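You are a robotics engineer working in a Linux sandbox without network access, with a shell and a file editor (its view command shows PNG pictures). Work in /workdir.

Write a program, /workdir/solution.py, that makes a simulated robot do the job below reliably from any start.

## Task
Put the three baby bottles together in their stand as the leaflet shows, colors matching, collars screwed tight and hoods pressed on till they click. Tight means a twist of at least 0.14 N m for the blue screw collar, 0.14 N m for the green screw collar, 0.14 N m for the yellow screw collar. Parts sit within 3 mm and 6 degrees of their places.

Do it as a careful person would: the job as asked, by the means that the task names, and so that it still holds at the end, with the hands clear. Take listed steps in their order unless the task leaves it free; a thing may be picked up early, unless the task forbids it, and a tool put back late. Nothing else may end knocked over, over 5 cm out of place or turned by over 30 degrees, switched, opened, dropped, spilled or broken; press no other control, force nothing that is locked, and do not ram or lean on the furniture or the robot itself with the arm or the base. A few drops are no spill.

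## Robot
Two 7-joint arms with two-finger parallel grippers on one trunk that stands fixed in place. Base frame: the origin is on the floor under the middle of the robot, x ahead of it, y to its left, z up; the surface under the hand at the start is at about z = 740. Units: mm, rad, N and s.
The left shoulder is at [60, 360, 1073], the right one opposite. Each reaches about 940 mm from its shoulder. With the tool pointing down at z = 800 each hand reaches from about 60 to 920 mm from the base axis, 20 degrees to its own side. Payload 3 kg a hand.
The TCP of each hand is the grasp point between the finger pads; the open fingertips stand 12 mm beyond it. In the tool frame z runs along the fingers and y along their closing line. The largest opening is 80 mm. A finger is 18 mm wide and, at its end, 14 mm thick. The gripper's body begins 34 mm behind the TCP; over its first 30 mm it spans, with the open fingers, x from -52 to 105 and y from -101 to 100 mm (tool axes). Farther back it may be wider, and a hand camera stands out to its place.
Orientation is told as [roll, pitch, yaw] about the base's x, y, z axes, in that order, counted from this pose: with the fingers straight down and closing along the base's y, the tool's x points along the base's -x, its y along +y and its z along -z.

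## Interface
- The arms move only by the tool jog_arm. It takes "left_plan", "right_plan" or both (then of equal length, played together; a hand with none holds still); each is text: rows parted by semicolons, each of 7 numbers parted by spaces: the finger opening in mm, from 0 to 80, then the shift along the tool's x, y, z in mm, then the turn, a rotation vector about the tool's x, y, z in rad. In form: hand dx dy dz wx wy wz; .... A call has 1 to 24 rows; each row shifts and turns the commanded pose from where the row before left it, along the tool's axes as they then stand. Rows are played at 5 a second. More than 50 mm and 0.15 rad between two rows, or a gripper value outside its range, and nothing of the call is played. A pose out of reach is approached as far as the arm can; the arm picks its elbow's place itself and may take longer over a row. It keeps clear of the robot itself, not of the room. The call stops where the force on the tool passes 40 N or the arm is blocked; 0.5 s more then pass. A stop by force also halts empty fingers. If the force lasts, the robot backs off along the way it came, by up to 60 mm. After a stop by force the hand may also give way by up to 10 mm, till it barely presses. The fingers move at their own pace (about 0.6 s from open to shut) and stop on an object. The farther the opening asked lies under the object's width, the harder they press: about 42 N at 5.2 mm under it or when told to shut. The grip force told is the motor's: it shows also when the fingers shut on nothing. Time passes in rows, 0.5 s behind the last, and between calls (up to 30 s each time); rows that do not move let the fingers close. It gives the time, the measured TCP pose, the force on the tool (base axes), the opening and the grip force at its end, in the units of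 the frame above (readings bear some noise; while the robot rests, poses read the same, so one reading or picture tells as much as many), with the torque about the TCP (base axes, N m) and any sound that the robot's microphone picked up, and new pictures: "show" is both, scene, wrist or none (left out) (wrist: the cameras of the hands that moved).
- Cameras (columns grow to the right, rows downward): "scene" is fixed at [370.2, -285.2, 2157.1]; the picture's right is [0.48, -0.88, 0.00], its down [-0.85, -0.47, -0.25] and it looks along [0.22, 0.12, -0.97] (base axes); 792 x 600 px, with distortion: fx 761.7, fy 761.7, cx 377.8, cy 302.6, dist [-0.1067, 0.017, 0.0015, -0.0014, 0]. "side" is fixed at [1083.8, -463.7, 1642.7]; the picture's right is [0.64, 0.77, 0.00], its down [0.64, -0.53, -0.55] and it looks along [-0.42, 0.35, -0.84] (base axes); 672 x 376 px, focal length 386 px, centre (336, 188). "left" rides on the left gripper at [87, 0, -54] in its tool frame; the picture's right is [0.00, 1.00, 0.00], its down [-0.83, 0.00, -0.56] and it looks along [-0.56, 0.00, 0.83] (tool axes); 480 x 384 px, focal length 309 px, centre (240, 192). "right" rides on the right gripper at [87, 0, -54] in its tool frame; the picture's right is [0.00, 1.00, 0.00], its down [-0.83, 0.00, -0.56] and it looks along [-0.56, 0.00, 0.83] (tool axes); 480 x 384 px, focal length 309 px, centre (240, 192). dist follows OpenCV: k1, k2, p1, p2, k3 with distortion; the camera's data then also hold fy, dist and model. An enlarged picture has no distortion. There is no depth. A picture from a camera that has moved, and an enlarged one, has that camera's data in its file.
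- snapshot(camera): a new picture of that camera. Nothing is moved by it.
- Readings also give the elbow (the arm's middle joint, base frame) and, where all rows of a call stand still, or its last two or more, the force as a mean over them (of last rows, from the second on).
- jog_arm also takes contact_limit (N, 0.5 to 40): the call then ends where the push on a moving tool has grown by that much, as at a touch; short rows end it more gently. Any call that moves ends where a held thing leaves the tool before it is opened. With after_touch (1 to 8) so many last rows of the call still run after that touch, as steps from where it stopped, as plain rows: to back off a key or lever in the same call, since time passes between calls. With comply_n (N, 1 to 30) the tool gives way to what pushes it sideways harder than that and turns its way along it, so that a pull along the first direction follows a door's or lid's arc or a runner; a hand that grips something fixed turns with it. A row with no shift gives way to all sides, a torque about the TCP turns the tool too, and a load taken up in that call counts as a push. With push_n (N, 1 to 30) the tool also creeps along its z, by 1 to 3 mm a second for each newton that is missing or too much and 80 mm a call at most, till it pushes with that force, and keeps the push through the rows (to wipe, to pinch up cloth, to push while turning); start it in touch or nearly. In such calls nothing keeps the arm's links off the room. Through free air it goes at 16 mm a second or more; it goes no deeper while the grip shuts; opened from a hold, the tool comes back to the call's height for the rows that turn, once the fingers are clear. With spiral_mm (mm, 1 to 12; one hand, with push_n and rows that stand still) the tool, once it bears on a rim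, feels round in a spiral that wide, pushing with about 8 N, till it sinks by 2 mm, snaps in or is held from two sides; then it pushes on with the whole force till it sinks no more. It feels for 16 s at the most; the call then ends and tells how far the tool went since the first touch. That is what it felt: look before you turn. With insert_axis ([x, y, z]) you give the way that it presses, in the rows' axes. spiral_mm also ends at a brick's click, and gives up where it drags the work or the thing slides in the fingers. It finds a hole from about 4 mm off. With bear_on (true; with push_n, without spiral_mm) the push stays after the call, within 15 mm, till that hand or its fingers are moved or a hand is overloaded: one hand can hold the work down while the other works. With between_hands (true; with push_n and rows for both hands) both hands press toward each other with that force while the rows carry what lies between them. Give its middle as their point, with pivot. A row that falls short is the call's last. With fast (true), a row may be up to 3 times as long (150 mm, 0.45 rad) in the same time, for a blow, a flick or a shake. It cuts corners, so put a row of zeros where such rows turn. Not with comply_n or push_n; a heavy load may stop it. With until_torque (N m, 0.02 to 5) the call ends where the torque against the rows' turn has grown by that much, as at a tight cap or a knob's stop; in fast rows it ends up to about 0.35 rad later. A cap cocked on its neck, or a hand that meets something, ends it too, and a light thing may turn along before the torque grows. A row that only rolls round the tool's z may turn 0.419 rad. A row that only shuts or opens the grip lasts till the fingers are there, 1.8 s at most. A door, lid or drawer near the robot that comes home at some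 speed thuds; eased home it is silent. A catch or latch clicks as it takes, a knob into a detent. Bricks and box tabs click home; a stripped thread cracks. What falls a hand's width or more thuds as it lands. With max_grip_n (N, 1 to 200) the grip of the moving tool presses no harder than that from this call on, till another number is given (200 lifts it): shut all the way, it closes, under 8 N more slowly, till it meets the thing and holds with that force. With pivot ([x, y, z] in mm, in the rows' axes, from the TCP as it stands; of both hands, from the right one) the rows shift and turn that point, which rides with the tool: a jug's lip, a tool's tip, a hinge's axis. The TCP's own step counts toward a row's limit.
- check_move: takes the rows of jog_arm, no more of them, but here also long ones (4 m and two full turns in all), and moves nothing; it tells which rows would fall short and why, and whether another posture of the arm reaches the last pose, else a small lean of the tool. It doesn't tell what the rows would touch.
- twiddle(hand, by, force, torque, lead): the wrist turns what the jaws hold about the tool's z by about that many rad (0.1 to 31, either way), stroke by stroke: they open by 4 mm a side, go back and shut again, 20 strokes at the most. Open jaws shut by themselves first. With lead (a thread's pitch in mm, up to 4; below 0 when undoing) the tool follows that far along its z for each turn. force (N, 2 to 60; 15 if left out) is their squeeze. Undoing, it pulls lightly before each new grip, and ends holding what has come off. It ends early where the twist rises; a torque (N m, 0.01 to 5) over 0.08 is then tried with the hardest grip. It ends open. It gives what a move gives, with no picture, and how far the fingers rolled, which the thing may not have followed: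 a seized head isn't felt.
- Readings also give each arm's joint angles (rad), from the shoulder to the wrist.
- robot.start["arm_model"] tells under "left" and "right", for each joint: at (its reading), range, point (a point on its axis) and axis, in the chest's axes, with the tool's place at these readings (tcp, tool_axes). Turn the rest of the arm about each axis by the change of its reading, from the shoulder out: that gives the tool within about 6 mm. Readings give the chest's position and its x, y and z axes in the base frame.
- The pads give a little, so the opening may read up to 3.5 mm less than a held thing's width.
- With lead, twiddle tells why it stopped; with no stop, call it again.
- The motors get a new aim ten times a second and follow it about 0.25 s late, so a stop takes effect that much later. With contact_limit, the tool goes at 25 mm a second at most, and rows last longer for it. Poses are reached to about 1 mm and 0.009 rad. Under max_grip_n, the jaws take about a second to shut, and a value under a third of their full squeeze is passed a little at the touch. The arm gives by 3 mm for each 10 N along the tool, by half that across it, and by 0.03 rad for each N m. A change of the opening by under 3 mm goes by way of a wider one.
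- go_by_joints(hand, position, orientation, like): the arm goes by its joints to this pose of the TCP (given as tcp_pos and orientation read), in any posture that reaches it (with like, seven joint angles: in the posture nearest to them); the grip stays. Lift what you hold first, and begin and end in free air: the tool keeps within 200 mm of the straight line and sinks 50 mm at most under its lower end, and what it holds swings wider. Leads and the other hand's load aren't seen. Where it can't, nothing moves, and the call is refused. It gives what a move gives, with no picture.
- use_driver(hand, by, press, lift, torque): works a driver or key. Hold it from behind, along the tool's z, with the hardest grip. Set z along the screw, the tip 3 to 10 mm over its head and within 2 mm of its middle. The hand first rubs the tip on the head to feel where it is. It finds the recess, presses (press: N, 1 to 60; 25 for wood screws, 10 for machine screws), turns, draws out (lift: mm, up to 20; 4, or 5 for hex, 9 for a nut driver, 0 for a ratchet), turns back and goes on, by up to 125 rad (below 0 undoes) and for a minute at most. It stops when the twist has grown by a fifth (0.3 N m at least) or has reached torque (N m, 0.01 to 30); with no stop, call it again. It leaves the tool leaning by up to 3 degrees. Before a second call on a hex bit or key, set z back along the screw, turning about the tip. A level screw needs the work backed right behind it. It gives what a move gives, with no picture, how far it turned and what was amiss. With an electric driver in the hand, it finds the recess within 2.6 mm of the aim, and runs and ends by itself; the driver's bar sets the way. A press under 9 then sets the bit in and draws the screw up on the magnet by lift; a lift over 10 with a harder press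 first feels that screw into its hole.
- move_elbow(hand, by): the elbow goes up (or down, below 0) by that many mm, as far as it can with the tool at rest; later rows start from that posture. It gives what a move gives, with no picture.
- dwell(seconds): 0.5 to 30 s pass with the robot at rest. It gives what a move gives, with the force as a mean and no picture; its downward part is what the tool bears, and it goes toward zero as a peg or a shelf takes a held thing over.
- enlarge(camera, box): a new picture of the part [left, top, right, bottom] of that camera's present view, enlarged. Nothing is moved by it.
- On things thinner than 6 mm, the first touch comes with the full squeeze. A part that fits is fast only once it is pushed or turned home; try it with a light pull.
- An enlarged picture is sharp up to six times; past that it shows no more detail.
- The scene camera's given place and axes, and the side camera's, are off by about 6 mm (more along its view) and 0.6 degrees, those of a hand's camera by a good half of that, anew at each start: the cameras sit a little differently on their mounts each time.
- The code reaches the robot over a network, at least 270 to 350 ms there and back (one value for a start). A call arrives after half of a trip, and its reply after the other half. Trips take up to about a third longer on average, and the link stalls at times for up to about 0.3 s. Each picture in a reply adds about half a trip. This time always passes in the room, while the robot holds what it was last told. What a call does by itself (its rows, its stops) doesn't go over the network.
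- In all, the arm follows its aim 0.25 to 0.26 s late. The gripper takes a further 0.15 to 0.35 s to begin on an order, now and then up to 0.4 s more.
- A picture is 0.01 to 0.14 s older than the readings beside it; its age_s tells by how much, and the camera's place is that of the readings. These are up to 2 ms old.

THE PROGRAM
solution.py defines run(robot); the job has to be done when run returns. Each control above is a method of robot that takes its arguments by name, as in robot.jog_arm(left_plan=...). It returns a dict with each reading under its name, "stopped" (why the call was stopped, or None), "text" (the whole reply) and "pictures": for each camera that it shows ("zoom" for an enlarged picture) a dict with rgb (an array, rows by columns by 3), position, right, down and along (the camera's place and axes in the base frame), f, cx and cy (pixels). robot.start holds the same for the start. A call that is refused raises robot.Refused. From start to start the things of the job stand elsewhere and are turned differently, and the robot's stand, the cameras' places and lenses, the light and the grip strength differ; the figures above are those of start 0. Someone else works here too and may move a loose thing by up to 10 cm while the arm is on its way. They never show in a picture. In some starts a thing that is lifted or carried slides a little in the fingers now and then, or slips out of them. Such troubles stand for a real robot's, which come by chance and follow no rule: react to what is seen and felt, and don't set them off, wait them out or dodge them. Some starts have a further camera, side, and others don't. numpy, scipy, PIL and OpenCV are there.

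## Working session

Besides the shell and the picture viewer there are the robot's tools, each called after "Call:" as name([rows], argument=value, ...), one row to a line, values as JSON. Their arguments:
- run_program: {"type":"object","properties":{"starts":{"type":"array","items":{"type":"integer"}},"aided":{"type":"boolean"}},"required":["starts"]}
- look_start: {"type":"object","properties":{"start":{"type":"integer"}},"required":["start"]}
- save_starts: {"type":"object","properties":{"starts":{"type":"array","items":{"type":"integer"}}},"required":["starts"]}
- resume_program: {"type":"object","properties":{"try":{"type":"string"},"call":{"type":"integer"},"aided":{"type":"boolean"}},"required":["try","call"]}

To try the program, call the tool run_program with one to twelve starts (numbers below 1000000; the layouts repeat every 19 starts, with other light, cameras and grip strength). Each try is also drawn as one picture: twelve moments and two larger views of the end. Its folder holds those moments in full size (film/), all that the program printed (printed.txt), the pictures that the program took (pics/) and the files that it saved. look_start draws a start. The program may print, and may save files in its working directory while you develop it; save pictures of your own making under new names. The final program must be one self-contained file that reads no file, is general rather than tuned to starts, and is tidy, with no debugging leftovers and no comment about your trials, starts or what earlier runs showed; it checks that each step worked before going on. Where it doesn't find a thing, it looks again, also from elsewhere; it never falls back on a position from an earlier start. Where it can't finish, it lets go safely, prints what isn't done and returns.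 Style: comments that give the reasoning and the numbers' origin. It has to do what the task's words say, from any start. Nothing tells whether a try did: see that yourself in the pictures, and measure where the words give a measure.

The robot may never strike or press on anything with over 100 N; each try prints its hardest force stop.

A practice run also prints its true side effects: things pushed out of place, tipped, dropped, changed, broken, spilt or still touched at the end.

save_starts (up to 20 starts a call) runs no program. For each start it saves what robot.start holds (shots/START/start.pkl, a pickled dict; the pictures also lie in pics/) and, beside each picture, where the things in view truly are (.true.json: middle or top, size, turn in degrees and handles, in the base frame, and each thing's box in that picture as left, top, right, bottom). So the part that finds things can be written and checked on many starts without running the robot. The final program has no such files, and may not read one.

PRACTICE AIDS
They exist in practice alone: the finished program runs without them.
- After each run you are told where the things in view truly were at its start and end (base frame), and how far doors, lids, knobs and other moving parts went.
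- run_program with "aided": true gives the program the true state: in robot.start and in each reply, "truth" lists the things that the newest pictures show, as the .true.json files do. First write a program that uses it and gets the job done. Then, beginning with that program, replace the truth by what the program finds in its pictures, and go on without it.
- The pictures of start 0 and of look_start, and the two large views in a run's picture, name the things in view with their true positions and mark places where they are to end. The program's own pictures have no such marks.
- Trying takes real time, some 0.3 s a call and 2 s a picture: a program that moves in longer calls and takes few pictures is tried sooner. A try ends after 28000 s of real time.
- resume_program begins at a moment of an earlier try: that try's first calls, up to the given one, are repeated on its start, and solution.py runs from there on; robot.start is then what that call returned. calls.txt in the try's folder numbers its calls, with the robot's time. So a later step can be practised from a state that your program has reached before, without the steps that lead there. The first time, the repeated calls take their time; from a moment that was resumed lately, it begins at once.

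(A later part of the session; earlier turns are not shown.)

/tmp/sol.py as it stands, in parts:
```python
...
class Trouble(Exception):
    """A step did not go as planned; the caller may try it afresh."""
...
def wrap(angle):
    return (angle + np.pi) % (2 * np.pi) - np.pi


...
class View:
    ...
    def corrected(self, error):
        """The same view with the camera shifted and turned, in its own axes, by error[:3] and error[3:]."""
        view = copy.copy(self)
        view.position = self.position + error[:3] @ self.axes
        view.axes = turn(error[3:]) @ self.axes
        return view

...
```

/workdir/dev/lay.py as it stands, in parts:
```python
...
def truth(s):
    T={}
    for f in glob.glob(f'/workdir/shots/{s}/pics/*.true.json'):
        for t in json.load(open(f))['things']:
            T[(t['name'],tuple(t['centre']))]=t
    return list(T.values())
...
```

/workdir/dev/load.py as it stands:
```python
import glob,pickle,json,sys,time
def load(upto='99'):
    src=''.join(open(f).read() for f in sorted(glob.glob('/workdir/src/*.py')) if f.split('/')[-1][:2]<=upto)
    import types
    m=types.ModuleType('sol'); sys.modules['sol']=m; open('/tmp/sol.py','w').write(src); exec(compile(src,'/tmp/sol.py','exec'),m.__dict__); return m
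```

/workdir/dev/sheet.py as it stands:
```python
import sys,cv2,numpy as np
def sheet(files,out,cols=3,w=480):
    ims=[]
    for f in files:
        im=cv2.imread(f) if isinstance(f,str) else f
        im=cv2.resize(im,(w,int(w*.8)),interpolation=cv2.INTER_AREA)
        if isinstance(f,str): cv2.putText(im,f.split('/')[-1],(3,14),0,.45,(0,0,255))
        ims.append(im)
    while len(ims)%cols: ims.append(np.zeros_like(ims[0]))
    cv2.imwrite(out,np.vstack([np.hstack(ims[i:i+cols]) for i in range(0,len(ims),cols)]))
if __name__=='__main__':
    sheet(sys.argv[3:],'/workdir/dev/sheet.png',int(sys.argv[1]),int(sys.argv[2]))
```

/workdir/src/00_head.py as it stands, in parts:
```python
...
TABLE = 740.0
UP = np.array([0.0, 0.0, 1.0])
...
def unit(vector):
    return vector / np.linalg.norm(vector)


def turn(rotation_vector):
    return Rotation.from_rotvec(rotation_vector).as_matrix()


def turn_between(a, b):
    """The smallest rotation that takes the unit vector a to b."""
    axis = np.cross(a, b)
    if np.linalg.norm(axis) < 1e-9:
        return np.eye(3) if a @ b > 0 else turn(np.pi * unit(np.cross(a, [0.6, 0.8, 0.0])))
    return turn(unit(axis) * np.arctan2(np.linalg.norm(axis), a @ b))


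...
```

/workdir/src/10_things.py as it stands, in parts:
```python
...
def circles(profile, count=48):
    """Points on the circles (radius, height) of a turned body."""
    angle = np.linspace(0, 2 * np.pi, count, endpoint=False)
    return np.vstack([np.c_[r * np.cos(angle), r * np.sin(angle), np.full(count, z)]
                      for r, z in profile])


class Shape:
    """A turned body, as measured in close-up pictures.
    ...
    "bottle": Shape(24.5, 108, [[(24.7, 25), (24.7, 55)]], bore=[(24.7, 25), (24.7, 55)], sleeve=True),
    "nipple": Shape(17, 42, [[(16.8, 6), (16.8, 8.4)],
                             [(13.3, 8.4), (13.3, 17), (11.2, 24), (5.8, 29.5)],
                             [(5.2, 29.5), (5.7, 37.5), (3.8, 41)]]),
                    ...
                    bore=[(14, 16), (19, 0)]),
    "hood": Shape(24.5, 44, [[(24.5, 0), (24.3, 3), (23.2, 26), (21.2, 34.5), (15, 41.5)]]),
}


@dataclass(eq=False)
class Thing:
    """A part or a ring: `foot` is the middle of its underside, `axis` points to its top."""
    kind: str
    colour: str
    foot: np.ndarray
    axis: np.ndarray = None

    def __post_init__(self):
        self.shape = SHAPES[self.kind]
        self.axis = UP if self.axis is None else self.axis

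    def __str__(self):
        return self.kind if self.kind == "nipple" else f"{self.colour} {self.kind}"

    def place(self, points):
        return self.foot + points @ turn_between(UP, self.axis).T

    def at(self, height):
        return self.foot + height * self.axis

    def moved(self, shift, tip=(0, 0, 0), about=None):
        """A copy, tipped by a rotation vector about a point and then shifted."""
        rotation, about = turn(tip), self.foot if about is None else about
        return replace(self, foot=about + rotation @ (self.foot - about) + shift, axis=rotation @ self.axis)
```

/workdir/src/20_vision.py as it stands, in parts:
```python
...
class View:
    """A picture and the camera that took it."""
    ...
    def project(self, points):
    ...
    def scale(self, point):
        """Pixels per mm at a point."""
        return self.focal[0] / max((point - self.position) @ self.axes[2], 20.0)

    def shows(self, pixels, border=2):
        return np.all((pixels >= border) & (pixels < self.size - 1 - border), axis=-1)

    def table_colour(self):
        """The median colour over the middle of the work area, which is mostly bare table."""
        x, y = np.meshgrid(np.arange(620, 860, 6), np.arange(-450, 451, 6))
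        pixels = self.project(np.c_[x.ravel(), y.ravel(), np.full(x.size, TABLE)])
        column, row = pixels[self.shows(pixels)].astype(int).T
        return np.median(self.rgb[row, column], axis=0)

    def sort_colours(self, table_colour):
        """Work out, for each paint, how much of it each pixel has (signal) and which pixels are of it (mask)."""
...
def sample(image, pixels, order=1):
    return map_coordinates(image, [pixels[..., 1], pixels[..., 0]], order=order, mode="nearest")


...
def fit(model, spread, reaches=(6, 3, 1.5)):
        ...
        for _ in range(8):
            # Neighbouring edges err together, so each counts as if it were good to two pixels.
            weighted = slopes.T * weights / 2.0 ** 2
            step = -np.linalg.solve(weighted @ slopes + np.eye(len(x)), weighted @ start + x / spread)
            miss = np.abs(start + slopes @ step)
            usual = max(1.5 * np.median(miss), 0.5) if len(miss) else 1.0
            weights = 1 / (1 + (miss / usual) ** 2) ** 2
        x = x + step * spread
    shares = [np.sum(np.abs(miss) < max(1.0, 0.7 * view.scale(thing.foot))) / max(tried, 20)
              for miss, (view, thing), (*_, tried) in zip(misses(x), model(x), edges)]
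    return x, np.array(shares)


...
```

```bash
cd /workdir; python3 - <<'EOF'
import re
p='src/10_things.py'; s=open(p).read()
s=s.replace('''    "nipple": Shape(17, 42, [[(16.8, 6), (16.8, 8.4)],
''','''    "nipple": Shape(17, 42, [[(12.6, 0), (12.6, 6)], [(16.8, 6), (16.8, 8.4)],
''').replace('''    "hood": Shape(24.5, 44, [[(24.5, 0), (24.3, 3), (23.2, 26), (21.2, 34.5), (15, 41.5)]]),
''','''    # The hood's gloss pales its flanks, so its colour ends 1 mm short of them.
    "hood": Shape(24.5, 44, [[(24.4, 0), (24.2, 3)], [(22.9, 3), (22.4, 26), (20.2, 34.5), (15, 41.7)]]),
''').replace('''    def place(self, points):
        return self.foot + points @ turn_between(UP, self.axis).T
''','''    def place(self, points):
        """Points of the thing's own frame in the base frame."""
        if self.axis[2] == 1:
            return self.foot + points
        return self.foot + points @ turn_between(UP, self.axis).T
''')
s+='''
@dataclass
class Leaflet:
    """The leaflet, an A3 sheet that leans back on a prop, as an obstacle."""
    middle: np.ndarray    # of its front edge on the table
    facing: float         # the direction in which it leans away

    WIDTH, HEIGHT, DEPTH, LEAN = 420, 265, 193, 0.47

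    def clearance(self, points):
        x, y, z = np.moveaxis(points - self.middle, -1, 0)
        behind = x * np.cos(self.facing) + y * np.sin(self.facing)
        aside = y * np.cos(self.facing) - x * np.sin(self.facing)
        before_sheet = z * np.sin(self.LEAN) - behind * np.cos(self.LEAN)
        # The prop's feet stand out 15 mm at the sides.
        return np.max([before_sheet, np.abs(aside) - self.WIDTH / 2 - 15, z - self.HEIGHT,
                       behind - self.DEPTH], axis=0)

    def hides(self, view, point):
        return self.clearance(np.linspace(view.position, point, 100)).min() < 0

'''
open(p,'w').write(s)
p='src/00_head.py'; s=open(p).read()
s=s.replace('''    return Rotation.from_rotvec(rotation_vector).as_matrix()
''','''    return cv2.Rodrigues(np.asarray(rotation_vector, float))[0]
''').replace('''    axis = np.cross(a, b)
    if np.linalg.norm(axis) < 1e-9:
        return np.eye(3) if a @ b > 0 else turn(np.pi * unit(np.cross(a, [0.6, 0.8, 0.0])))
    return turn(unit(axis) * np.arctan2(np.linalg.norm(axis), a @ b))
''','''    axis = np.array([a[1] * b[2] - a[2] * b[1], a[2] * b[0] - a[0] * b[2], a[0] * b[1] - a[1] * b[0]])
    sine = np.linalg.norm(axis)
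    if sine < 1e-9:
        return np.eye(3) if a @ b > 0 else turn(np.pi * unit(np.cross(a, [0.6, 0.8, 0.0])))
    return turn(axis / sine * np.arctan2(sine, a @ b))
''')
open(p,'w').write(s)
p='src/20_vision.py'; s=open(p).read()
s=s.replace("max(1.0, 0.7 * view.scale(thing.foot))","max(1.0, view.scale(thing.foot))")
s+='''
def find_leaflet(views):
    """Find the leaflet's front edge: 420 mm of white with bare table before it. None if there is none.

    The pictures are laid flat onto the table; taking the darkest of them at
    each spot removes the white bottles, which each picture casts elsewhere.
    """
    cell, half, centre = 4.0, 200, np.array([850.0, 0.0, TABLE])
    steps = (np.arange(2 * half + 1) - half) * cell
    grid = centre + np.stack([*np.meshgrid(steps, steps), np.zeros((len(steps),) * 2)], axis=-1)
    grey = np.full(grid.shape[:2], np.inf, np.float32)
    for view in views:
        pixels = view.project(grid)
        grey = np.minimum(grey, np.where(view.shows(pixels), sample(view.grey, pixels), np.inf))
    # Paper is 1.4 to 2 times as bright as the table.
    white = np.where(np.isinf(grey), 0, np.clip((grey - 1.15) / 0.3, 0, 1)).astype(np.float32)
    white[grid[..., 0] < 600] = 0
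    best, leaflet = 0.45, None
    for facing in np.radians(np.arange(-70, 71, 1.5)):
        turned = cv2.warpAffine(white, cv2.getRotationMatrix2D((half, half), np.degrees(facing), 1), white.shape)
        strips = cv2.blur(turned, (5, int(Leaflet.WIDTH / cell)))
        # The sheet goes on for far behind its edge, which the stand's white base does not.
        score = 0.7 * np.roll(strips, -3, 1) + 0.3 * np.roll(strips, -26, 1) - np.roll(strips, 3, 1)
        score[:, 3 * half // 2:] = 0
        row, column = np.unravel_index(np.argmax(score), score.shape)
        if score[row, column] > best:
            best = score[row, column]
            leaflet = Leaflet(centre + turn(facing * UP) @ [steps[column], steps[row], 0], facing)
    return leaflet

'''
open(p,'w').write(s)
EOF
cat > dev/t_leaf.py <<'EOF'
import sys; sys.path.insert(0,'/workdir/dev')
from load import *; from lay import truth
import numpy as np,cv2
S=load('20'); ims=[]
for s in range(19):
    st=pickle.load(open(f'/workdir/shots/{s}/start.pkl','rb')); V={}
    for cam,pic in st['pictures'].items():
        v=S.View(pic); v.sort_colours(v.table_colour()); V[cam]=v
    t0=time.time(); L=S.find_leaflet([V['left'],V['right']]); L2=S.find_leaflet([V['scene']])
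    tl=[t for t in truth(s) if t['name']=='leaflet']
    f=lambda L:(L.middle[:2].round().tolist(),round(np.degrees(L.facing),1)) if L else None
    tt=None
    if tl:
        a=np.radians(tl[0]['yaw']+90); tt=((np.array(tl[0]['centre'][:2])-96.5*np.array([np.cos(a),np.sin(a)])).round().tolist(),tl[0]['yaw']+90)
    print(s,f(L),f(L2),tt,round(time.time()-t0,2))
    im=np.uint8(V['scene'].rgb[...,::-1]).copy()
    if L:
        u=np.array([-np.sin(L.facing),np.cos(L.facing),0])*210; b=np.array([np.cos(L.facing)*134,np.sin(L.facing)*134,265])
        cv2.polylines(im,[np.int32(V['scene'].project(np.array([L.middle-u,L.middle+u,L.middle+u+b,L.middle-u+b])))],True,(0,0,255),2)
    ims.append(im)
from sheet import sheet; sheet(ims,'/workdir/dev/sheet.png',5,380)
EOF
python3 dev/t_leaf.py
```

```text
0 ([1170.0, -782.0], np.float64(41.0)) ([934.0, 5.0], np.float64(3.5)) None 0.98
1 ([1155.0, -93.0], np.float64(0.5)) ([928.0, -175.0], np.float64(0.5)) None 1.05
2 ([1176.0, 779.0], np.float64(-41.5)) ([985.0, -93.0], np.float64(12.5)) None 1.0
3 ([1153.0, -782.0], np.float64(39.5)) ([601.0, -322.0], np.float64(0.5)) ([842.0, -84.0], 5.0) 0.97
4 ([1253.0, 679.0], np.float64(-41.5)) ([899.0, -108.0], np.float64(-8.5)) None 1.09
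5 ([1236.0, -724.0], np.float64(41.0)) ([887.0, -131.0], np.float64(2.0)) None 1.05
6 ([1070.0, -61.0], np.float64(63.5)) ([982.0, -131.0], np.float64(8.0)) None 1.14
7 ([977.0, -116.0], np.float64(-14.5)) ([973.0, -85.0], np.float64(-14.5)) None 1.11
8 ([1187.0, -787.0], np.float64(44.0)) ([995.0, 61.0], np.float64(3.5)) None 1.13
9 ([992.0, -657.0], np.float64(47.0)) ([909.0, 11.0], np.float64(11.0)) None 1.15
10 ([1111.0, -548.0], np.float64(50.0)) ([900.0, 79.0], np.float64(14.0)) ([896.0, 74.0], 14.0) 1.17
11 ([1140.0, -798.0], np.float64(39.5)) ([953.0, -50.0], np.float64(3.5)) None 1.11
12 ([1130.0, -816.0], np.float64(41.0)) ([896.0, -133.0], np.float64(12.5)) None 1.19
13 ([1136.0, 794.0], np.float64(-41.5)) ([889.0, 76.0], np.float64(-16.0)) None 1.17
14 ([1205.0, -760.0], np.float64(42.5)) ([941.0, -30.0], np.float64(-1.0)) None 1.1
15 ([980.0, -641.0], np.float64(47.0)) ([594.0, 784.0], np.float64(2.0)) None 0.69
16 ([1197.0, -759.0], np.float64(41.0)) ([907.0, -42.0], np.float64(15.5)) None 0.68
17 ([1070.0, -584.0], np.float64(48.5)) ([601.0, -802.0], np.float64(0.5)) ([855.0, -64.0], -2.0) 0.75
18 ([1234.0, -733.0], np.float64(42.5)) ([948.0, 105.0], np.float64(11.0)) None 0.67
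```

View /workdir/dev/sheet.png

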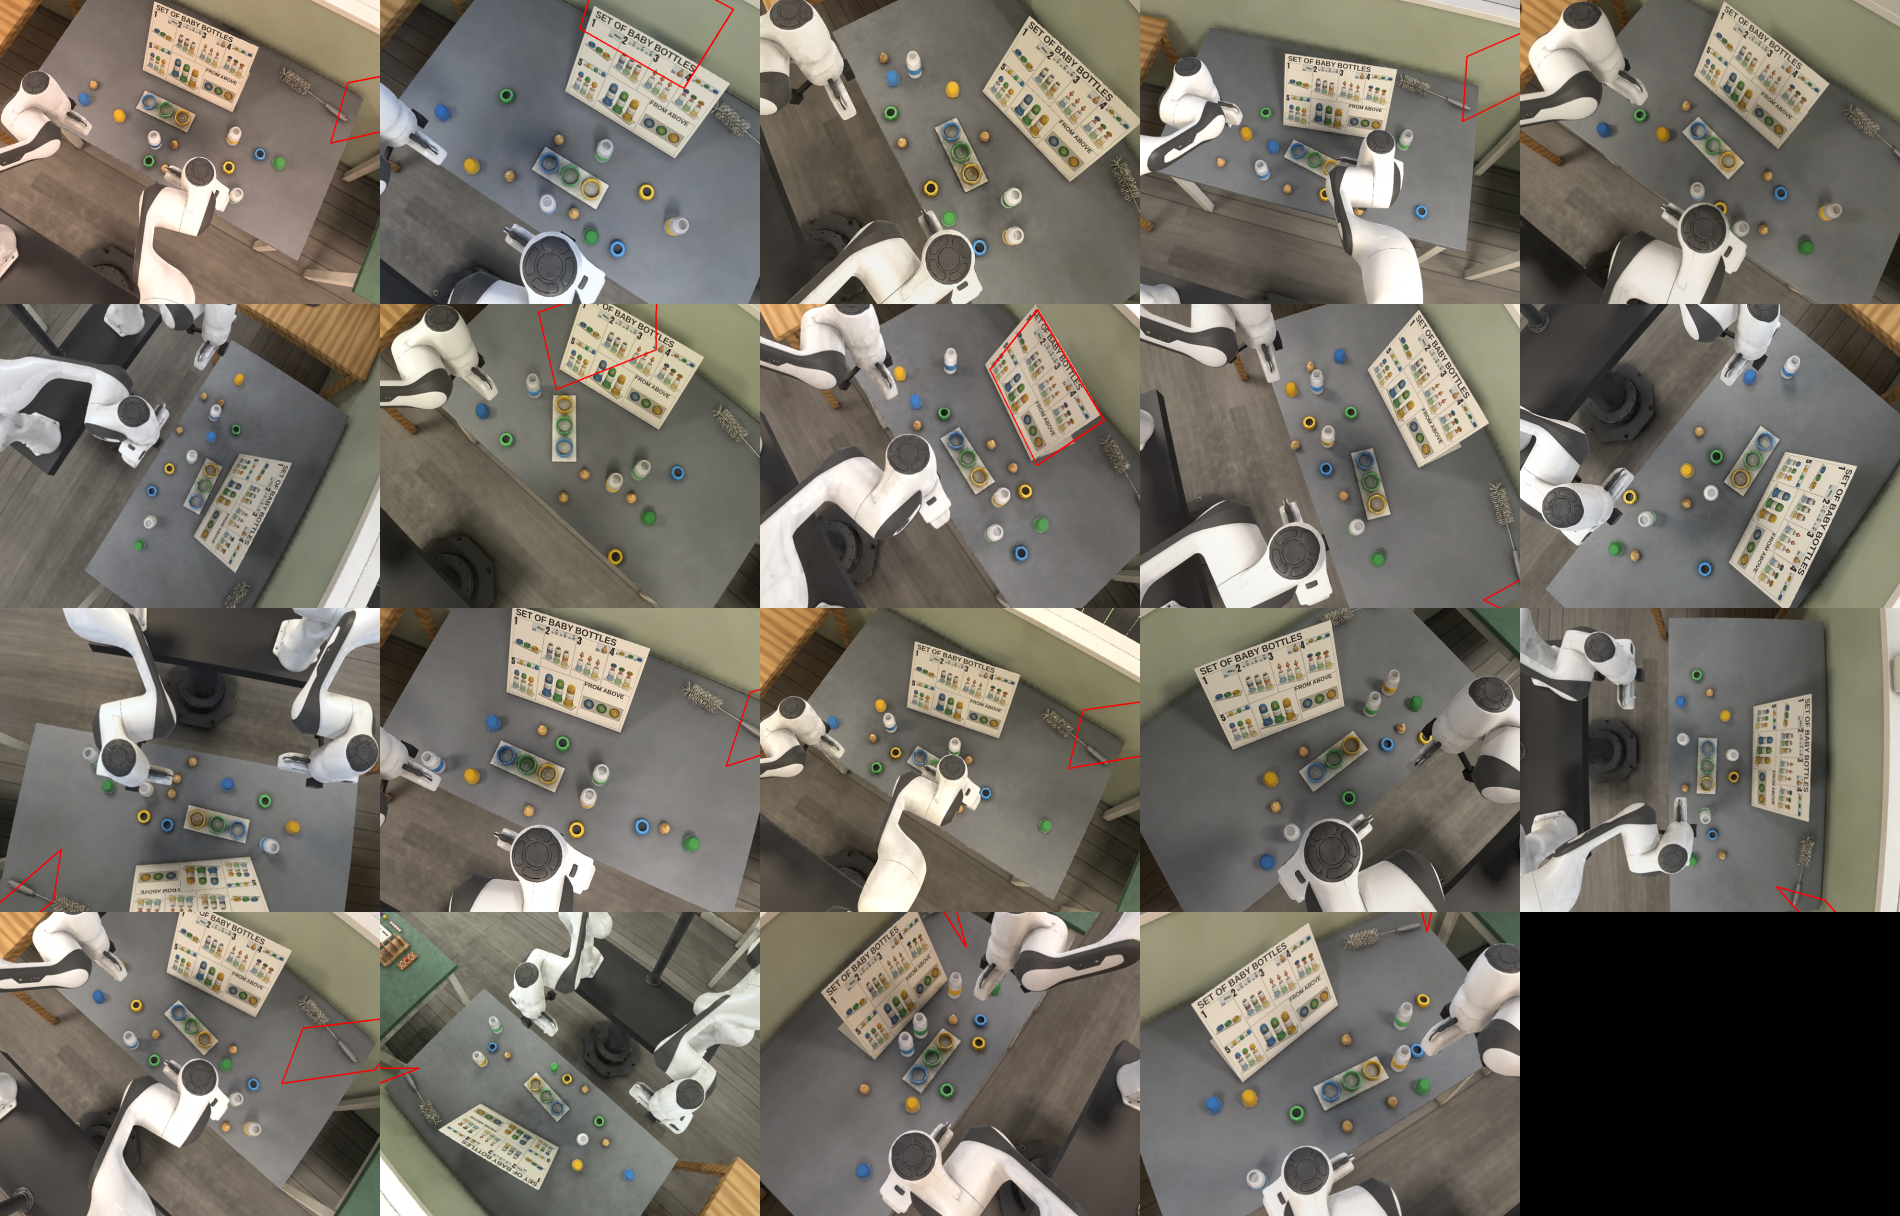

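```bash
cd /workdir; python3 - <<'EOF'
p='src/20_vision.py'; s=open(p).read()
s=s[:s.index('def find_leaflet')]
s+='''def find_leaflet(views):
    """Find the leaflet's front edge: 420 mm of white with bare table before it. None if there is none.

    The pictures are laid flat onto the table and averaged. That keeps the edge,
    which lies on the table, and fades the white bottles and arms, which each
    picture casts elsewhere.
    """
    cell, half, centre = 4.0, 170, np.array([900.0, 0.0, TABLE])
    steps = (np.arange(2 * half + 1) - half) * cell
    grid = centre + np.stack([*np.meshgrid(steps, steps), np.zeros((len(steps),) * 2)], axis=-1)
    total, count = np.zeros((2, *grid.shape[:2]), np.float32)
    for view in views:
        pixels = view.project(grid)
        grey = sample(view.grey, pixels)
        telling = view.shows(pixels) & (grey > 0.55)    # darker than that are the fingers
        total += telling * np.clip((grey - 1.3) / 0.2, -1, 1)    # paper is 1.5 to 2 times as bright as the table
        count += telling
    white = total / np.maximum(count, 1)
    best, leaflet = 0.8, None
    for facing in np.radians(np.arange(-60, 61, 1.5)):
        turned = cv2.warpAffine(white, cv2.getRotationMatrix2D((half, half), np.degrees(facing), 1), white.shape)
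        strips = cv2.blur(turned, (5, int(Leaflet.WIDTH / cell)))
        # The sheet goes on for far behind its edge, which the stand's white base does not.
        score = 0.7 * np.roll(strips, -3, 1) + 0.3 * np.roll(strips, -26, 1) - np.roll(strips, 3, 1)
        # Only within 200 mm of the arms' reach can it be in their way; farther back is the wall.
        score[:, np.abs(steps) > 200] = 0
        row, column = np.unravel_index(np.argmax(score), score.shape)
        if score[row, column] > best:
            best = score[row, column]
            leaflet = Leaflet(centre + turn(facing * UP) @ [steps[column], steps[row], 0], facing)
    return leaflet

'''
open(p,'w').write(s)
EOF
sed -i "s|L2=S.find_leaflet(\[V\['scene'\]\])|L2=L; L=S.find_leaflet(list(V.values()))|; s|round(np.degrees(L.facing),1)|float(round(np.degrees(L.facing),1))|" dev/t_leaf.py; python3 dev/t_leaf.py
```

```text
0 ([936.0, 5.0], 1.5) ([944.0, 2.0], 3.0) None 0.59
1 ([928.0, -168.0], 0.0) ([928.0, -180.0], 0.0) None 0.61
2 ([1281.0, -509.0], 51.0) ([992.0, -95.0], 15.0) None 0.6
3 ([307.0, -333.0], -60.0) None ([842.0, -84.0], 5.0) 0.43
4 ([899.0, -109.0], -9.0) ([905.0, -111.0], -12.0) None 0.51
5 ([896.0, -124.0], 0.0) ([1159.0, -653.0], 37.5) None 0.47
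6 ([978.0, -133.0], 9.0) ([871.0, -219.0], -51.0) None 0.57
7 ([970.0, -103.0], -13.5) ([972.0, -112.0], -13.5) None 0.56
8 ([1001.0, 61.0], 3.0) ([1005.0, 54.0], 3.0) None 0.45
9 ([1252.0, 583.0], -34.5) ([911.0, 10.0], 9.0) None 0.56
10 ([1360.0, -509.0], 49.5) ([1190.0, -647.0], 40.5) ([896.0, 74.0], 14.0) 0.56
11 ([1374.0, 500.0], -52.5) ([955.0, -49.0], 3.0) None 0.54
12 ([1239.0, 592.0], -34.5) ([912.0, -153.0], 12.0) None 0.45
13 ([890.0, 78.0], -16.5) ([891.0, 69.0], -16.5) None 0.54
14 ([940.0, -32.0], 0.0) ([1056.0, 384.0], 0.0) None 0.53
15 ([920.0, -49.0], 13.5) ([918.0, -57.0], 13.5) None 0.5
16 ([894.0, -39.0], 15.0) ([894.0, -43.0], 13.5) None 0.44
17 ([762.0, -689.0], 4.5) ([1127.0, -669.0], 34.5) ([855.0, -64.0], -2.0) 0.46
18 ([950.0, 109.0], 12.0) ([965.0, 89.0], 10.5) None 0.46
```

```bash
cd /workdir; python3 - <<'EOF'
p='src/20_vision.py'; s=open(p).read()
a=s.index('    best, leaflet = 0.8, None')
s=s[:a]+'''    best, leaflet = 1.2, None
    for facing in np.radians(np.arange(-60, 61, 1.5)):
        turned = cv2.warpAffine(white, cv2.getRotationMatrix2D((half, half), np.degrees(facing), 1), white.shape)
        strips = cv2.blur(turned, (5, int(Leaflet.WIDTH / cell)))
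        # The sheet goes on for far behind its edge, unlike the stand's white base,
        # and has table to both sides of it, unlike the wall.
        score = 0.7 * np.roll(strips, -3, 1) + 0.3 * np.roll(strips, -26, 1) - np.roll(strips, 3, 1)
        patches = np.roll(cv2.blur(turned, (5, 12)), -3, 1)
        score -= 0.5 * np.maximum(np.roll(patches, 62, 0), np.roll(patches, -62, 0))
        # It is put up to be read, so it stands ahead of the robot.
        score[np.hypot(*np.meshgrid(1.8 * steps, steps)) > 450] = 0
        row, column = np.unravel_index(np.argmax(score), score.shape)
        if score[row, column] > best:
            best = score[row, column]
            leaflet = Leaflet(centre + turn(facing * UP) @ [steps[column], steps[row], 0], facing)
    print(round(best,2),end=' ')
    return leaflet

'''
open(p,'w').write(s)
EOF
python3 dev/t_leaf.py; sed -i '/print(round(best,2),end/d' src/20_vision.py
```

```text
1.39 1.35 0 ([931.0, 33.0], 1.5) ([940.0, 40.0], 0.0) None 1.23
1.69 1.97 1 ([928.0, -168.0], 0.0) ([928.0, -164.0], 0.0) None 1.27
1.4 1.55 2 ([979.0, -102.0], 12.0) ([992.0, -95.0], 15.0) None 1.13
1.27 1.21 3 ([840.0, -83.0], 6.0) ([818.0, -74.0], -7.5) ([842.0, -84.0], 5.0) 1.26
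1.34 1.49 4 ([900.0, -89.0], -7.5) ([902.0, -123.0], -12.0) None 1.09
1.71 1.61 5 ([896.0, -112.0], 0.0) ([900.0, -120.0], 0.0) None 1.28
1.26 1.95 6 ([977.0, -130.0], 9.0) ([978.0, -137.0], 9.0) None 1.28
1.53 1.65 7 ([968.0, -111.0], -13.5) ([971.0, -116.0], -13.5) None 1.19
1.81 1.8 8 ([1001.0, 65.0], 3.0) ([1005.0, 54.0], 3.0) None 1.13
1.66 1.2 9 None ([911.0, 10.0], 9.0) None 1.19
1.25 1.2 10 None ([874.0, 142.0], 10.5) ([896.0, 74.0], 14.0) 1.09
1.85 1.87 11 ([954.0, -41.0], 3.0) ([954.0, -29.0], 3.0) None 0.94
1.45 1.44 12 ([903.0, -131.0], 13.5) ([909.0, -137.0], 12.0) None 1.04
1.98 1.94 13 ([890.0, 86.0], -15.0) ([894.0, 77.0], -16.5) None 0.97
1.31 1.59 14 ([940.0, -40.0], 0.0) ([944.0, -32.0], 0.0) None 0.98
1.79 1.76 15 ([917.0, -37.0], 13.5) ([918.0, -57.0], 13.5) None 0.95
1.59 1.56 16 ([888.0, -19.0], 13.5) ([892.0, -22.0], 12.0) None 1.18
1.2 1.2 17 None None ([855.0, -64.0], -2.0) 1.24
1.39 1.53 18 ([951.0, 105.0], 12.0) ([966.0, 67.0], 9.0) None 1.25
```

View /workdir/dev/sheet.png

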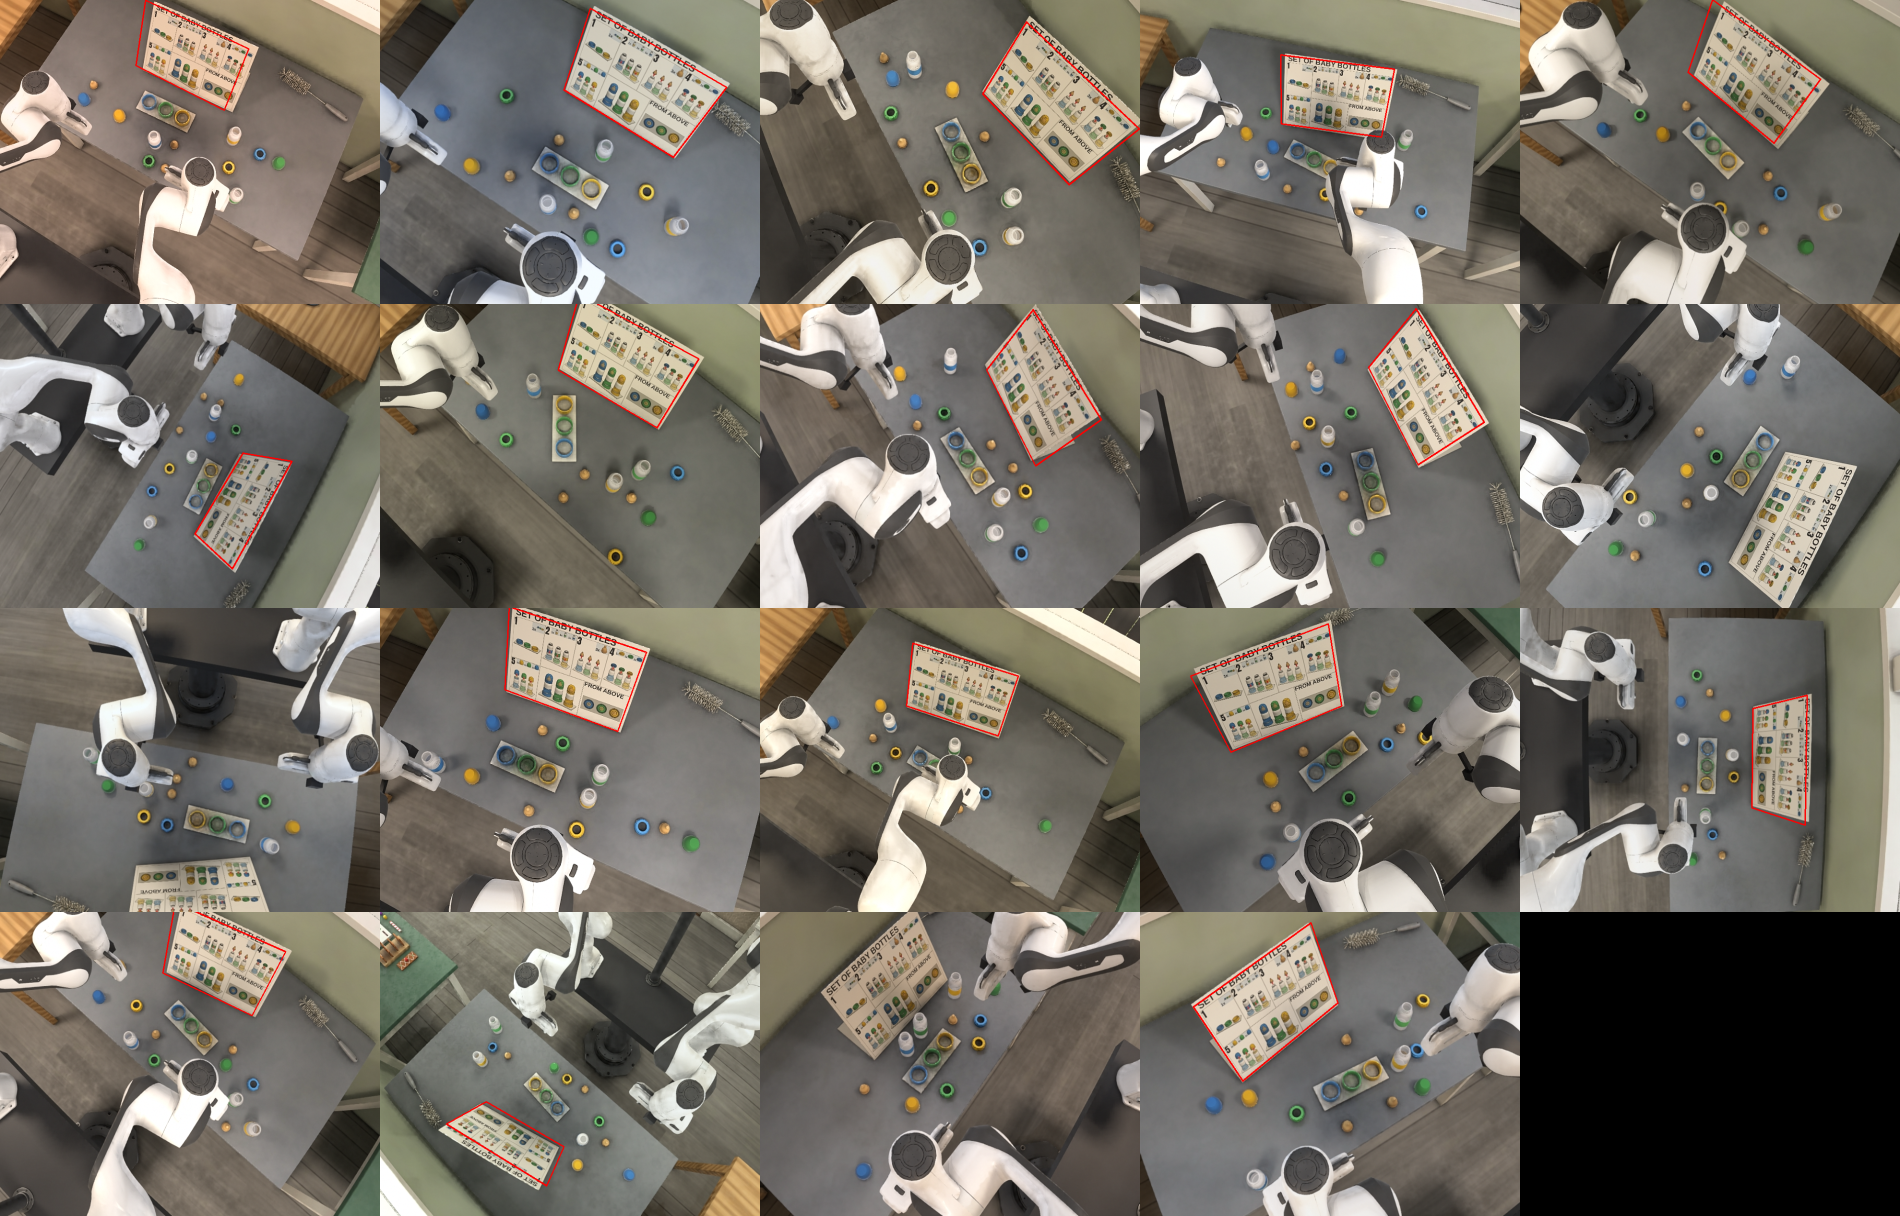

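```bash
cd /workdir; cat > src/30_arm.py <<'EOF'

# --------------------------------------------------------------------------
# Moving
# --------------------------------------------------------------------------

TOOL_DOWN = np.diag([-1.0, 1.0, -1.0])


@dataclass
class Pose:
    """A pose of the tool: turned by `yaw` while it points down, then tipped by the rotation vector `lean`."""
    position: np.ndarray
    yaw: float
    lean: np.ndarray

    @classmethod
    def tilted(cls, position, yaw, tilt=0.0):
        """Tipped about the closing line, so the pads stay upright; above 0 the camera's side goes down."""
        return cls(np.array(position, float), yaw, tilt * np.array([np.sin(yaw), -np.cos(yaw), 0]))

    @property
    def axes(self):
        return turn(self.lean) @ turn(self.yaw * UP) @ TOOL_DOWN

    def shifted(self, shift):
        return replace(self, position=self.position + shift)

    def at_height(self, height):
        return replace(self, position=np.array([*self.position[:2], height]))

    def towards(self, other, share):
        return Pose(self.position + share * (other.position - self.position),
                    self.yaw + share * (other.yaw - self.yaw), self.lean + share * (other.lean - self.lean))

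    def carry(self, thing):
        """A thing given in the tool's frame, in the base frame."""
        return replace(thing, foot=self.position + self.axes @ thing.foot, axis=self.axes @ thing.axis)

    def take(self, thing):
        """A thing given in the base frame, in the tool's frame."""
        return replace(thing, foot=(thing.foot - self.position) @ self.axes, axis=thing.axis @ self.axes)


def limited(vector, length):
    return vector * min(1.0, length / (np.linalg.norm(vector) + 1e-12))


class Arm:
    """One arm with its hand and camera."""

    def __init__(self, robot, side):
        self.robot, self.side = robot, side
        self.sign = 1 if side == "left" else -1
        self.shoulder = np.array([60.0, 360.0 * self.sign, 1073.0])
        self.camera_error = np.zeros(6)
        self.table_colour = None
        self.held = None    # the thing between the fingers, in the tool's frame
        self.aim = None
        self.read(robot.start)
        self.opening = min(self.width, 80.0)

    # ---- what the arm can do

    def bearing(self, point):
        return np.arctan2(point[1] - self.shoulder[1], point[0] - self.shoulder[0])

    def middle_yaw(self, point):
        """The yaw at which the last joint is in the middle of its +-2.87 rad."""
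        return self.bearing(point) - self.sign * np.pi / 4

    def reserve(self, pose):
        """How much farther the arm could stretch at this pose.

        By the arm's model the wrist lies 207 mm behind the TCP and 88 mm from
        the tool's axis toward the shoulder, and at most 719 mm from the shoulder.
        """
        return 719 - np.linalg.norm(self.wrist(pose) - self.shoulder)

    def wrist(self, pose):
        along = pose.axes[:, 2]
        flange = pose.position - 207 * along
        inward = self.shoulder - flange
        return flange + 88 * unit(inward - (inward @ along) * along)

    def pose_of(self, position, axes):
        lean = turn_between(-UP, axes[:, 2])
        level = lean.T @ axes @ TOOL_DOWN
        middle = self.middle_yaw(position)
        return Pose(np.array(position, float), middle + wrap(np.arctan2(level[1, 0], level[0, 0]) - middle),
                    Rotation.from_matrix(lean).as_rotvec())

    # ---- readings

    def read(self, reply):
        self.text = reply["text"]
        self.force = np.array(reply.get(f"{self.side}_mean force", reply[f"{self.side}_contact_force"]), float)
        self.width = reply[f"{self.side}_width"]
        axes = Rotation.from_euler("xyz", reply[f"{self.side}_orientation"]).as_matrix() @ TOOL_DOWN
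        self.pose = self.pose_of(reply[f"{self.side}_tcp_pos"], axes)
        # Rows start from the commanded pose, which isn't told, so it is kept count of.
        # The play in the joints lets it lie up to 1.5 mm and 0.008 rad from the measured one.
        aim = self.pose if self.aim is None or reply["stopped"] else self.aim
        self.aim = Pose(self.pose.position + limited(aim.position - self.pose.position, 1.5),
                        self.pose.yaw + np.clip(aim.yaw - self.pose.yaw, -0.008, 0.008),
                        self.pose.lean + limited(aim.lean - self.pose.lean, 0.008))

    def look(self):
        view = View(self.robot.snapshot(camera=self.side)["pictures"][self.side])
        if self.table_colour is None:
            self.table_colour = view.table_colour()
        view.sort_colours(self.table_colour)
        return view.corrected(self.camera_error)

    # ---- moves

    def play(self, poses, opening=None, **options):
        """Play one row for each pose; gives why the arm was stopped, or None."""
        self.opening = float(np.clip(self.opening if opening is None else opening, 0, 80))
        for first in range(0, len(poses), 24):
            rows = []
            for pose in poses[first:first + 24]:
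                axes = self.aim.axes
                row = [self.opening, *((pose.position - self.aim.position) @ axes),
                       *Rotation.from_matrix(axes.T @ pose.axes).as_rotvec()]
                rows.append(" ".join(f"{value:.5f}" for value in row))
                self.aim = pose
            reply = self.robot.jog_arm(**{f"{self.side}_plan": "; ".join(rows)}, **options)
            self.read(reply)
            if reply["stopped"]:
                return reply["stopped"]
        return None

    def path(self, corners, stride, twist=0.14):
        """Poses in straight lines through the corners. The arm follows late, so it rests for a row at each."""
        poses, last = [], self.aim
        for corner in corners:
            rows = max(np.linalg.norm(corner.position - last.position) / stride,
                       (abs(corner.yaw - last.yaw) + np.linalg.norm(corner.lean - last.lean)) / twist)
            if rows > 1e-3:
                count = int(np.ceil(rows))
                poses += [last.towards(corner, (k + 1) / count) for k in range(count)] + [corner]
                last = corner
        return poses + [last]

    def move(self, corners, opening=None):
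        """Move through free air."""
        stopped = self.play(self.path(corners, 35 if self.held else 48), opening)
        if stopped:
            raise Trouble(f"the {self.side} arm was {stopped}")
        goal = corners[-1]
        if np.linalg.norm(self.pose.position - goal.position) > 5 or abs(self.pose.yaw - goal.yaw) > 0.05:
            raise Trouble(f"the {self.side} arm fell short of its goal")

    def feel(self, goal, limit, stride=10, opening=None):
        """Move slowly until the push has grown by `limit`; tells whether it touched something."""
        stopped = self.play(self.path([goal], stride), opening, contact_limit=limit)
        if stopped and "force" not in stopped:
            raise Trouble(f"the {self.side} arm was {stopped}")
        return bool(stopped)

    def centre(self, point, offset=np.zeros(3)):
        """Take out the joints' play: bring a point of the tool to within 0.5 mm over `point`."""
        for _ in range(3):
            miss = (point - self.pose.position - self.pose.axes @ offset) * [1, 1, 0]
            if np.linalg.norm(miss) < 0.5:
                break
            self.move([self.aim.shifted(miss)])

    def grip(self, opening, force=200):
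        self.play([self.aim], opening, max_grip_n=force)

EOF
cat > src/40_plan.py <<'EOF'

# --------------------------------------------------------------------------
# Planning
# --------------------------------------------------------------------------

@dataclass
class Handling:
    height: float    # of the TCP over the part's foot
    width: float     # that the part has there
    seat: float      # height of its foot over the table when it has been put in its place


# The fingertips stand 12 mm beyond the TCP and the palm 34 mm behind it. The bottle is taken
# just under its shoulder, the nipple just over its flange, the collar by its ribbed band and the
# hood so high that the palm passes over the hoods beside it.
HANDLING = {
    "ring": Handling(15, 59, 6),
    "bottle": Handling(85, 49, 6),
    "nipple": Handling(23, 26.5, 108),
    "collar": Handling(15, 47.5, 110),
    "hood": Handling(26, 47.5, 114.5),
}
SPARE_OPENING = 14    # 7 mm a side
SHUT_COLLAR = 104     # height of a collar's foot over the table after its two turns of 3 mm


def box_points(x, y, z, spacing=9):
    """Points on the surface of a box with these ranges."""
    ranges = [np.linspace(*span, int(np.ceil((span[1] - span[0]) / spacing)) + 1) for span in (x, y, z)]
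    points = np.array(list(itertools.product(*ranges)))
    return points[np.any([np.isin(points[:, k], span) for k, span in enumerate((x, y, z))], axis=0)]


# The hand in the tool's frame, from the task's figures and from pictures of it:
# the body, which widens toward the back, the box at its one side and the camera at the other.
HAND_BODY = np.vstack([box_points((-22, 22), (-102, 102), (-46, -34), 12),
                       box_points((-31, 31), (-102, 102), (-130, -58), 26),
                       box_points((-56, -32), (-18, 18), (-88, -44), 15),
                       box_points((30, 110), (-18, 18), (-110, -44), 17)])


def hand_points(opening):
    """A finger is 14 mm thick at its tip and 26 mm at the palm."""
    finger = np.array([(x * half, opening / 2 + y * thick, z)
                       for z, half, thick in ((12, 9, 14), (0, 9.5, 17), (-17, 10, 21.5), (-34, 11, 26))
                       for x in (-1, 0, 1) for y in (0, 0.5, 1)])
    return np.vstack([finger, finger * [1, -1, 1], HAND_BODY])


class Obstacles:
    """Things as upright posts, and the leaflet.

    None of them overhangs, so a hand that is clear somewhere is clear all the way up from there.
    """

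    def __init__(self, things, leaflet):
        self.leaflet = leaflet
        self.posts = np.array([(*thing.at(thing.shape.height / 2)[:2], thing.footprint, thing.top)
                               for thing in things]).reshape(-1, 4)

    def clearance(self, points):
        """Each point's distance from the nearest obstacle."""
        middle = points.mean(axis=0)
        span = np.linalg.norm(points[:, :2] - middle[:2], axis=1).max()
        x, y, radius, top = self.posts[np.linalg.norm(self.posts[:, :2] - middle[:2], axis=1) < span + 100].T
        beside = np.hypot(points[:, :1] - x, points[:, 1:2] - y) - radius
        nearest = np.maximum(beside, points[:, 2:] - top).min(axis=1, initial=100)
        return np.minimum(nearest, self.leaflet.clearance(points)) if self.leaflet else nearest

    def room(self, arm, pose, opening, held=None):
        """The least distance of the hand, the wrist and a held thing from the obstacles and the table."""
        points = pose.position + hand_points(opening) @ pose.axes.T
        # Fingertips are meant to come close to the table; the rest of the hand keeps 8 mm more.
        floor = points[:, 2] - TABLE + np.where(np.arange(len(points)) < len(points) - len(HAND_BODY), 14, -2)
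        wrist = arm.wrist(pose)
        forearm = wrist + np.outer([0, 50, 100, 150], unit(arm.shoulder - wrist))
        balls = np.vstack([forearm, pose.position - np.outer([150, 200], pose.axes[:, 2])])
        room = min(self.clearance(points).min(), floor.min(), self.clearance(balls).min() - 60)
        if held:
            rims = circles([(held.shape.radius, 0), (held.shape.radius, held.shape.height)], 12)
            room = min(room, self.clearance(pose.carry(held).place(rims)).min())
        return room


LEAST_ROOM = 5         # twice what the joints' play and a thing's measured place add up to
AMPLE_ROOM = 14
LEAST_RESERVE = 12     # the arm's model is good to 6 mm, and a last correction needs a few more
HOVER = 70             # from this far over a grip, the camera has the part in the middle of its picture


def grip_pose(thing, yaw, tilt=0.0):
    """The pose that takes an upright thing; a tilted finger's corner hangs lower and must stay off the table."""
    height = max(HANDLING[thing.kind].height, 3 + 12 * np.cos(tilt) + 9 * abs(np.sin(tilt)))
    return Pose.tilted(thing.foot + height * UP, yaw, tilt)


def yaws(arm, point):
    """The yaws that keep the last joint 0.3 rad from its ends."""
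    return arm.middle_yaw(point) + np.linspace(-2.55, 2.55, 35)


def awkwardness(arm, pose, room):
    """Little room counts most; besides, the camera is best kept on the robot's side, away from the leaflet."""
    return max(AMPLE_ROOM - room, 0) + 1.5 * abs(pose.yaw - arm.bearing(pose.position))


def reaches(arm, pose, reserve=LEAST_RESERVE):
    return min(arm.reserve(pose), arm.reserve(pose.shifted(HOVER * UP))) >= reserve


def best_pose(arm, poses, obstacles, opening):
    """The least awkward of the poses that the arm reaches with room to spare, and its cost; else None."""
    best = None
    for pose in sorted(poses, key=lambda pose: awkwardness(arm, pose, AMPLE_ROOM)):
        if best and best[1] <= awkwardness(arm, pose, AMPLE_ROOM):
            break
        if reaches(arm, pose):
            room = obstacles.room(arm, pose, opening)
            cost = awkwardness(arm, pose, room)
            if room >= LEAST_ROOM and (best is None or cost < best[1]):
                best = pose, cost
    return best


def best_grip(arm, thing, obstacles, tilts=(0.0,)):
    """The best pose to take or put down an upright thing, and its cost; None if there is none."""
    best = None
    for tilt in tilts:
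        if best and best[1] <= 10 * abs(tilt):
            break
        found = best_pose(arm, [grip_pose(thing, yaw, tilt) for yaw in yaws(arm, thing.foot)],
                          obstacles, HANDLING[thing.kind].width + SPARE_OPENING)
        if found and (best is None or found[1] + 10 * abs(tilt) < best[1]):
            best = found[0], found[1] + 10 * abs(tilt), tilt
    return best


# A tilted hand reaches up to 90 mm farther, and leans away from what stands beside a part.
TILTS = (0.0, 0.15, -0.15, 0.3, -0.3, 0.4, -0.4, 0.48, -0.48, 0.56, -0.56, 0.7, -0.7)


def route(arm, goal, obstacles):
    """The corners of a way to the goal: up, across as low as is safe, and down."""
    start = arm.aim
    shares = np.linspace(0, 1, 3 + int(gap(start.position, goal.position) / 25 + abs(start.yaw - goal.yaw) / 0.2))
    lowest = max(start.position[2], goal.position[2])
    straight = [[goal]] if start.position[2] > goal.position[2] else []
    arches = ([start.at_height(z), goal.at_height(z), goal] for z in np.arange(lowest, max(lowest, 1090) + 1, 12))
    for corners in itertools.chain(straight, arches):
        leg = corners[:2] if len(corners) > 1 else (start, goal)
        if all(obstacles.room(arm, leg[0].towards(leg[1], share), arm.opening, arm.held) >= 12 for share in shares):
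            return corners
    raise Trouble(f"there is no free way for the {arm.side} arm")

EOF
python3 - <<'EOF'
p='/workdir/src/10_things.py'; s=open(p).read()
s=s.replace('''    def moved(self, shift''','''    @property
    def top(self):
        return max(self.foot[2], self.at(self.shape.height)[2]) + self.shape.radius * np.hypot(*self.axis[:2])

    @property
    def footprint(self):
        """The radius of an upright post about its middle that contains it."""
        return np.hypot(self.shape.radius, self.shape.height / 2 * np.hypot(*self.axis[:2]))

    def moved(self, shift''')
open(p,'w').write(s)
EOF
```

```text
(no output)
```

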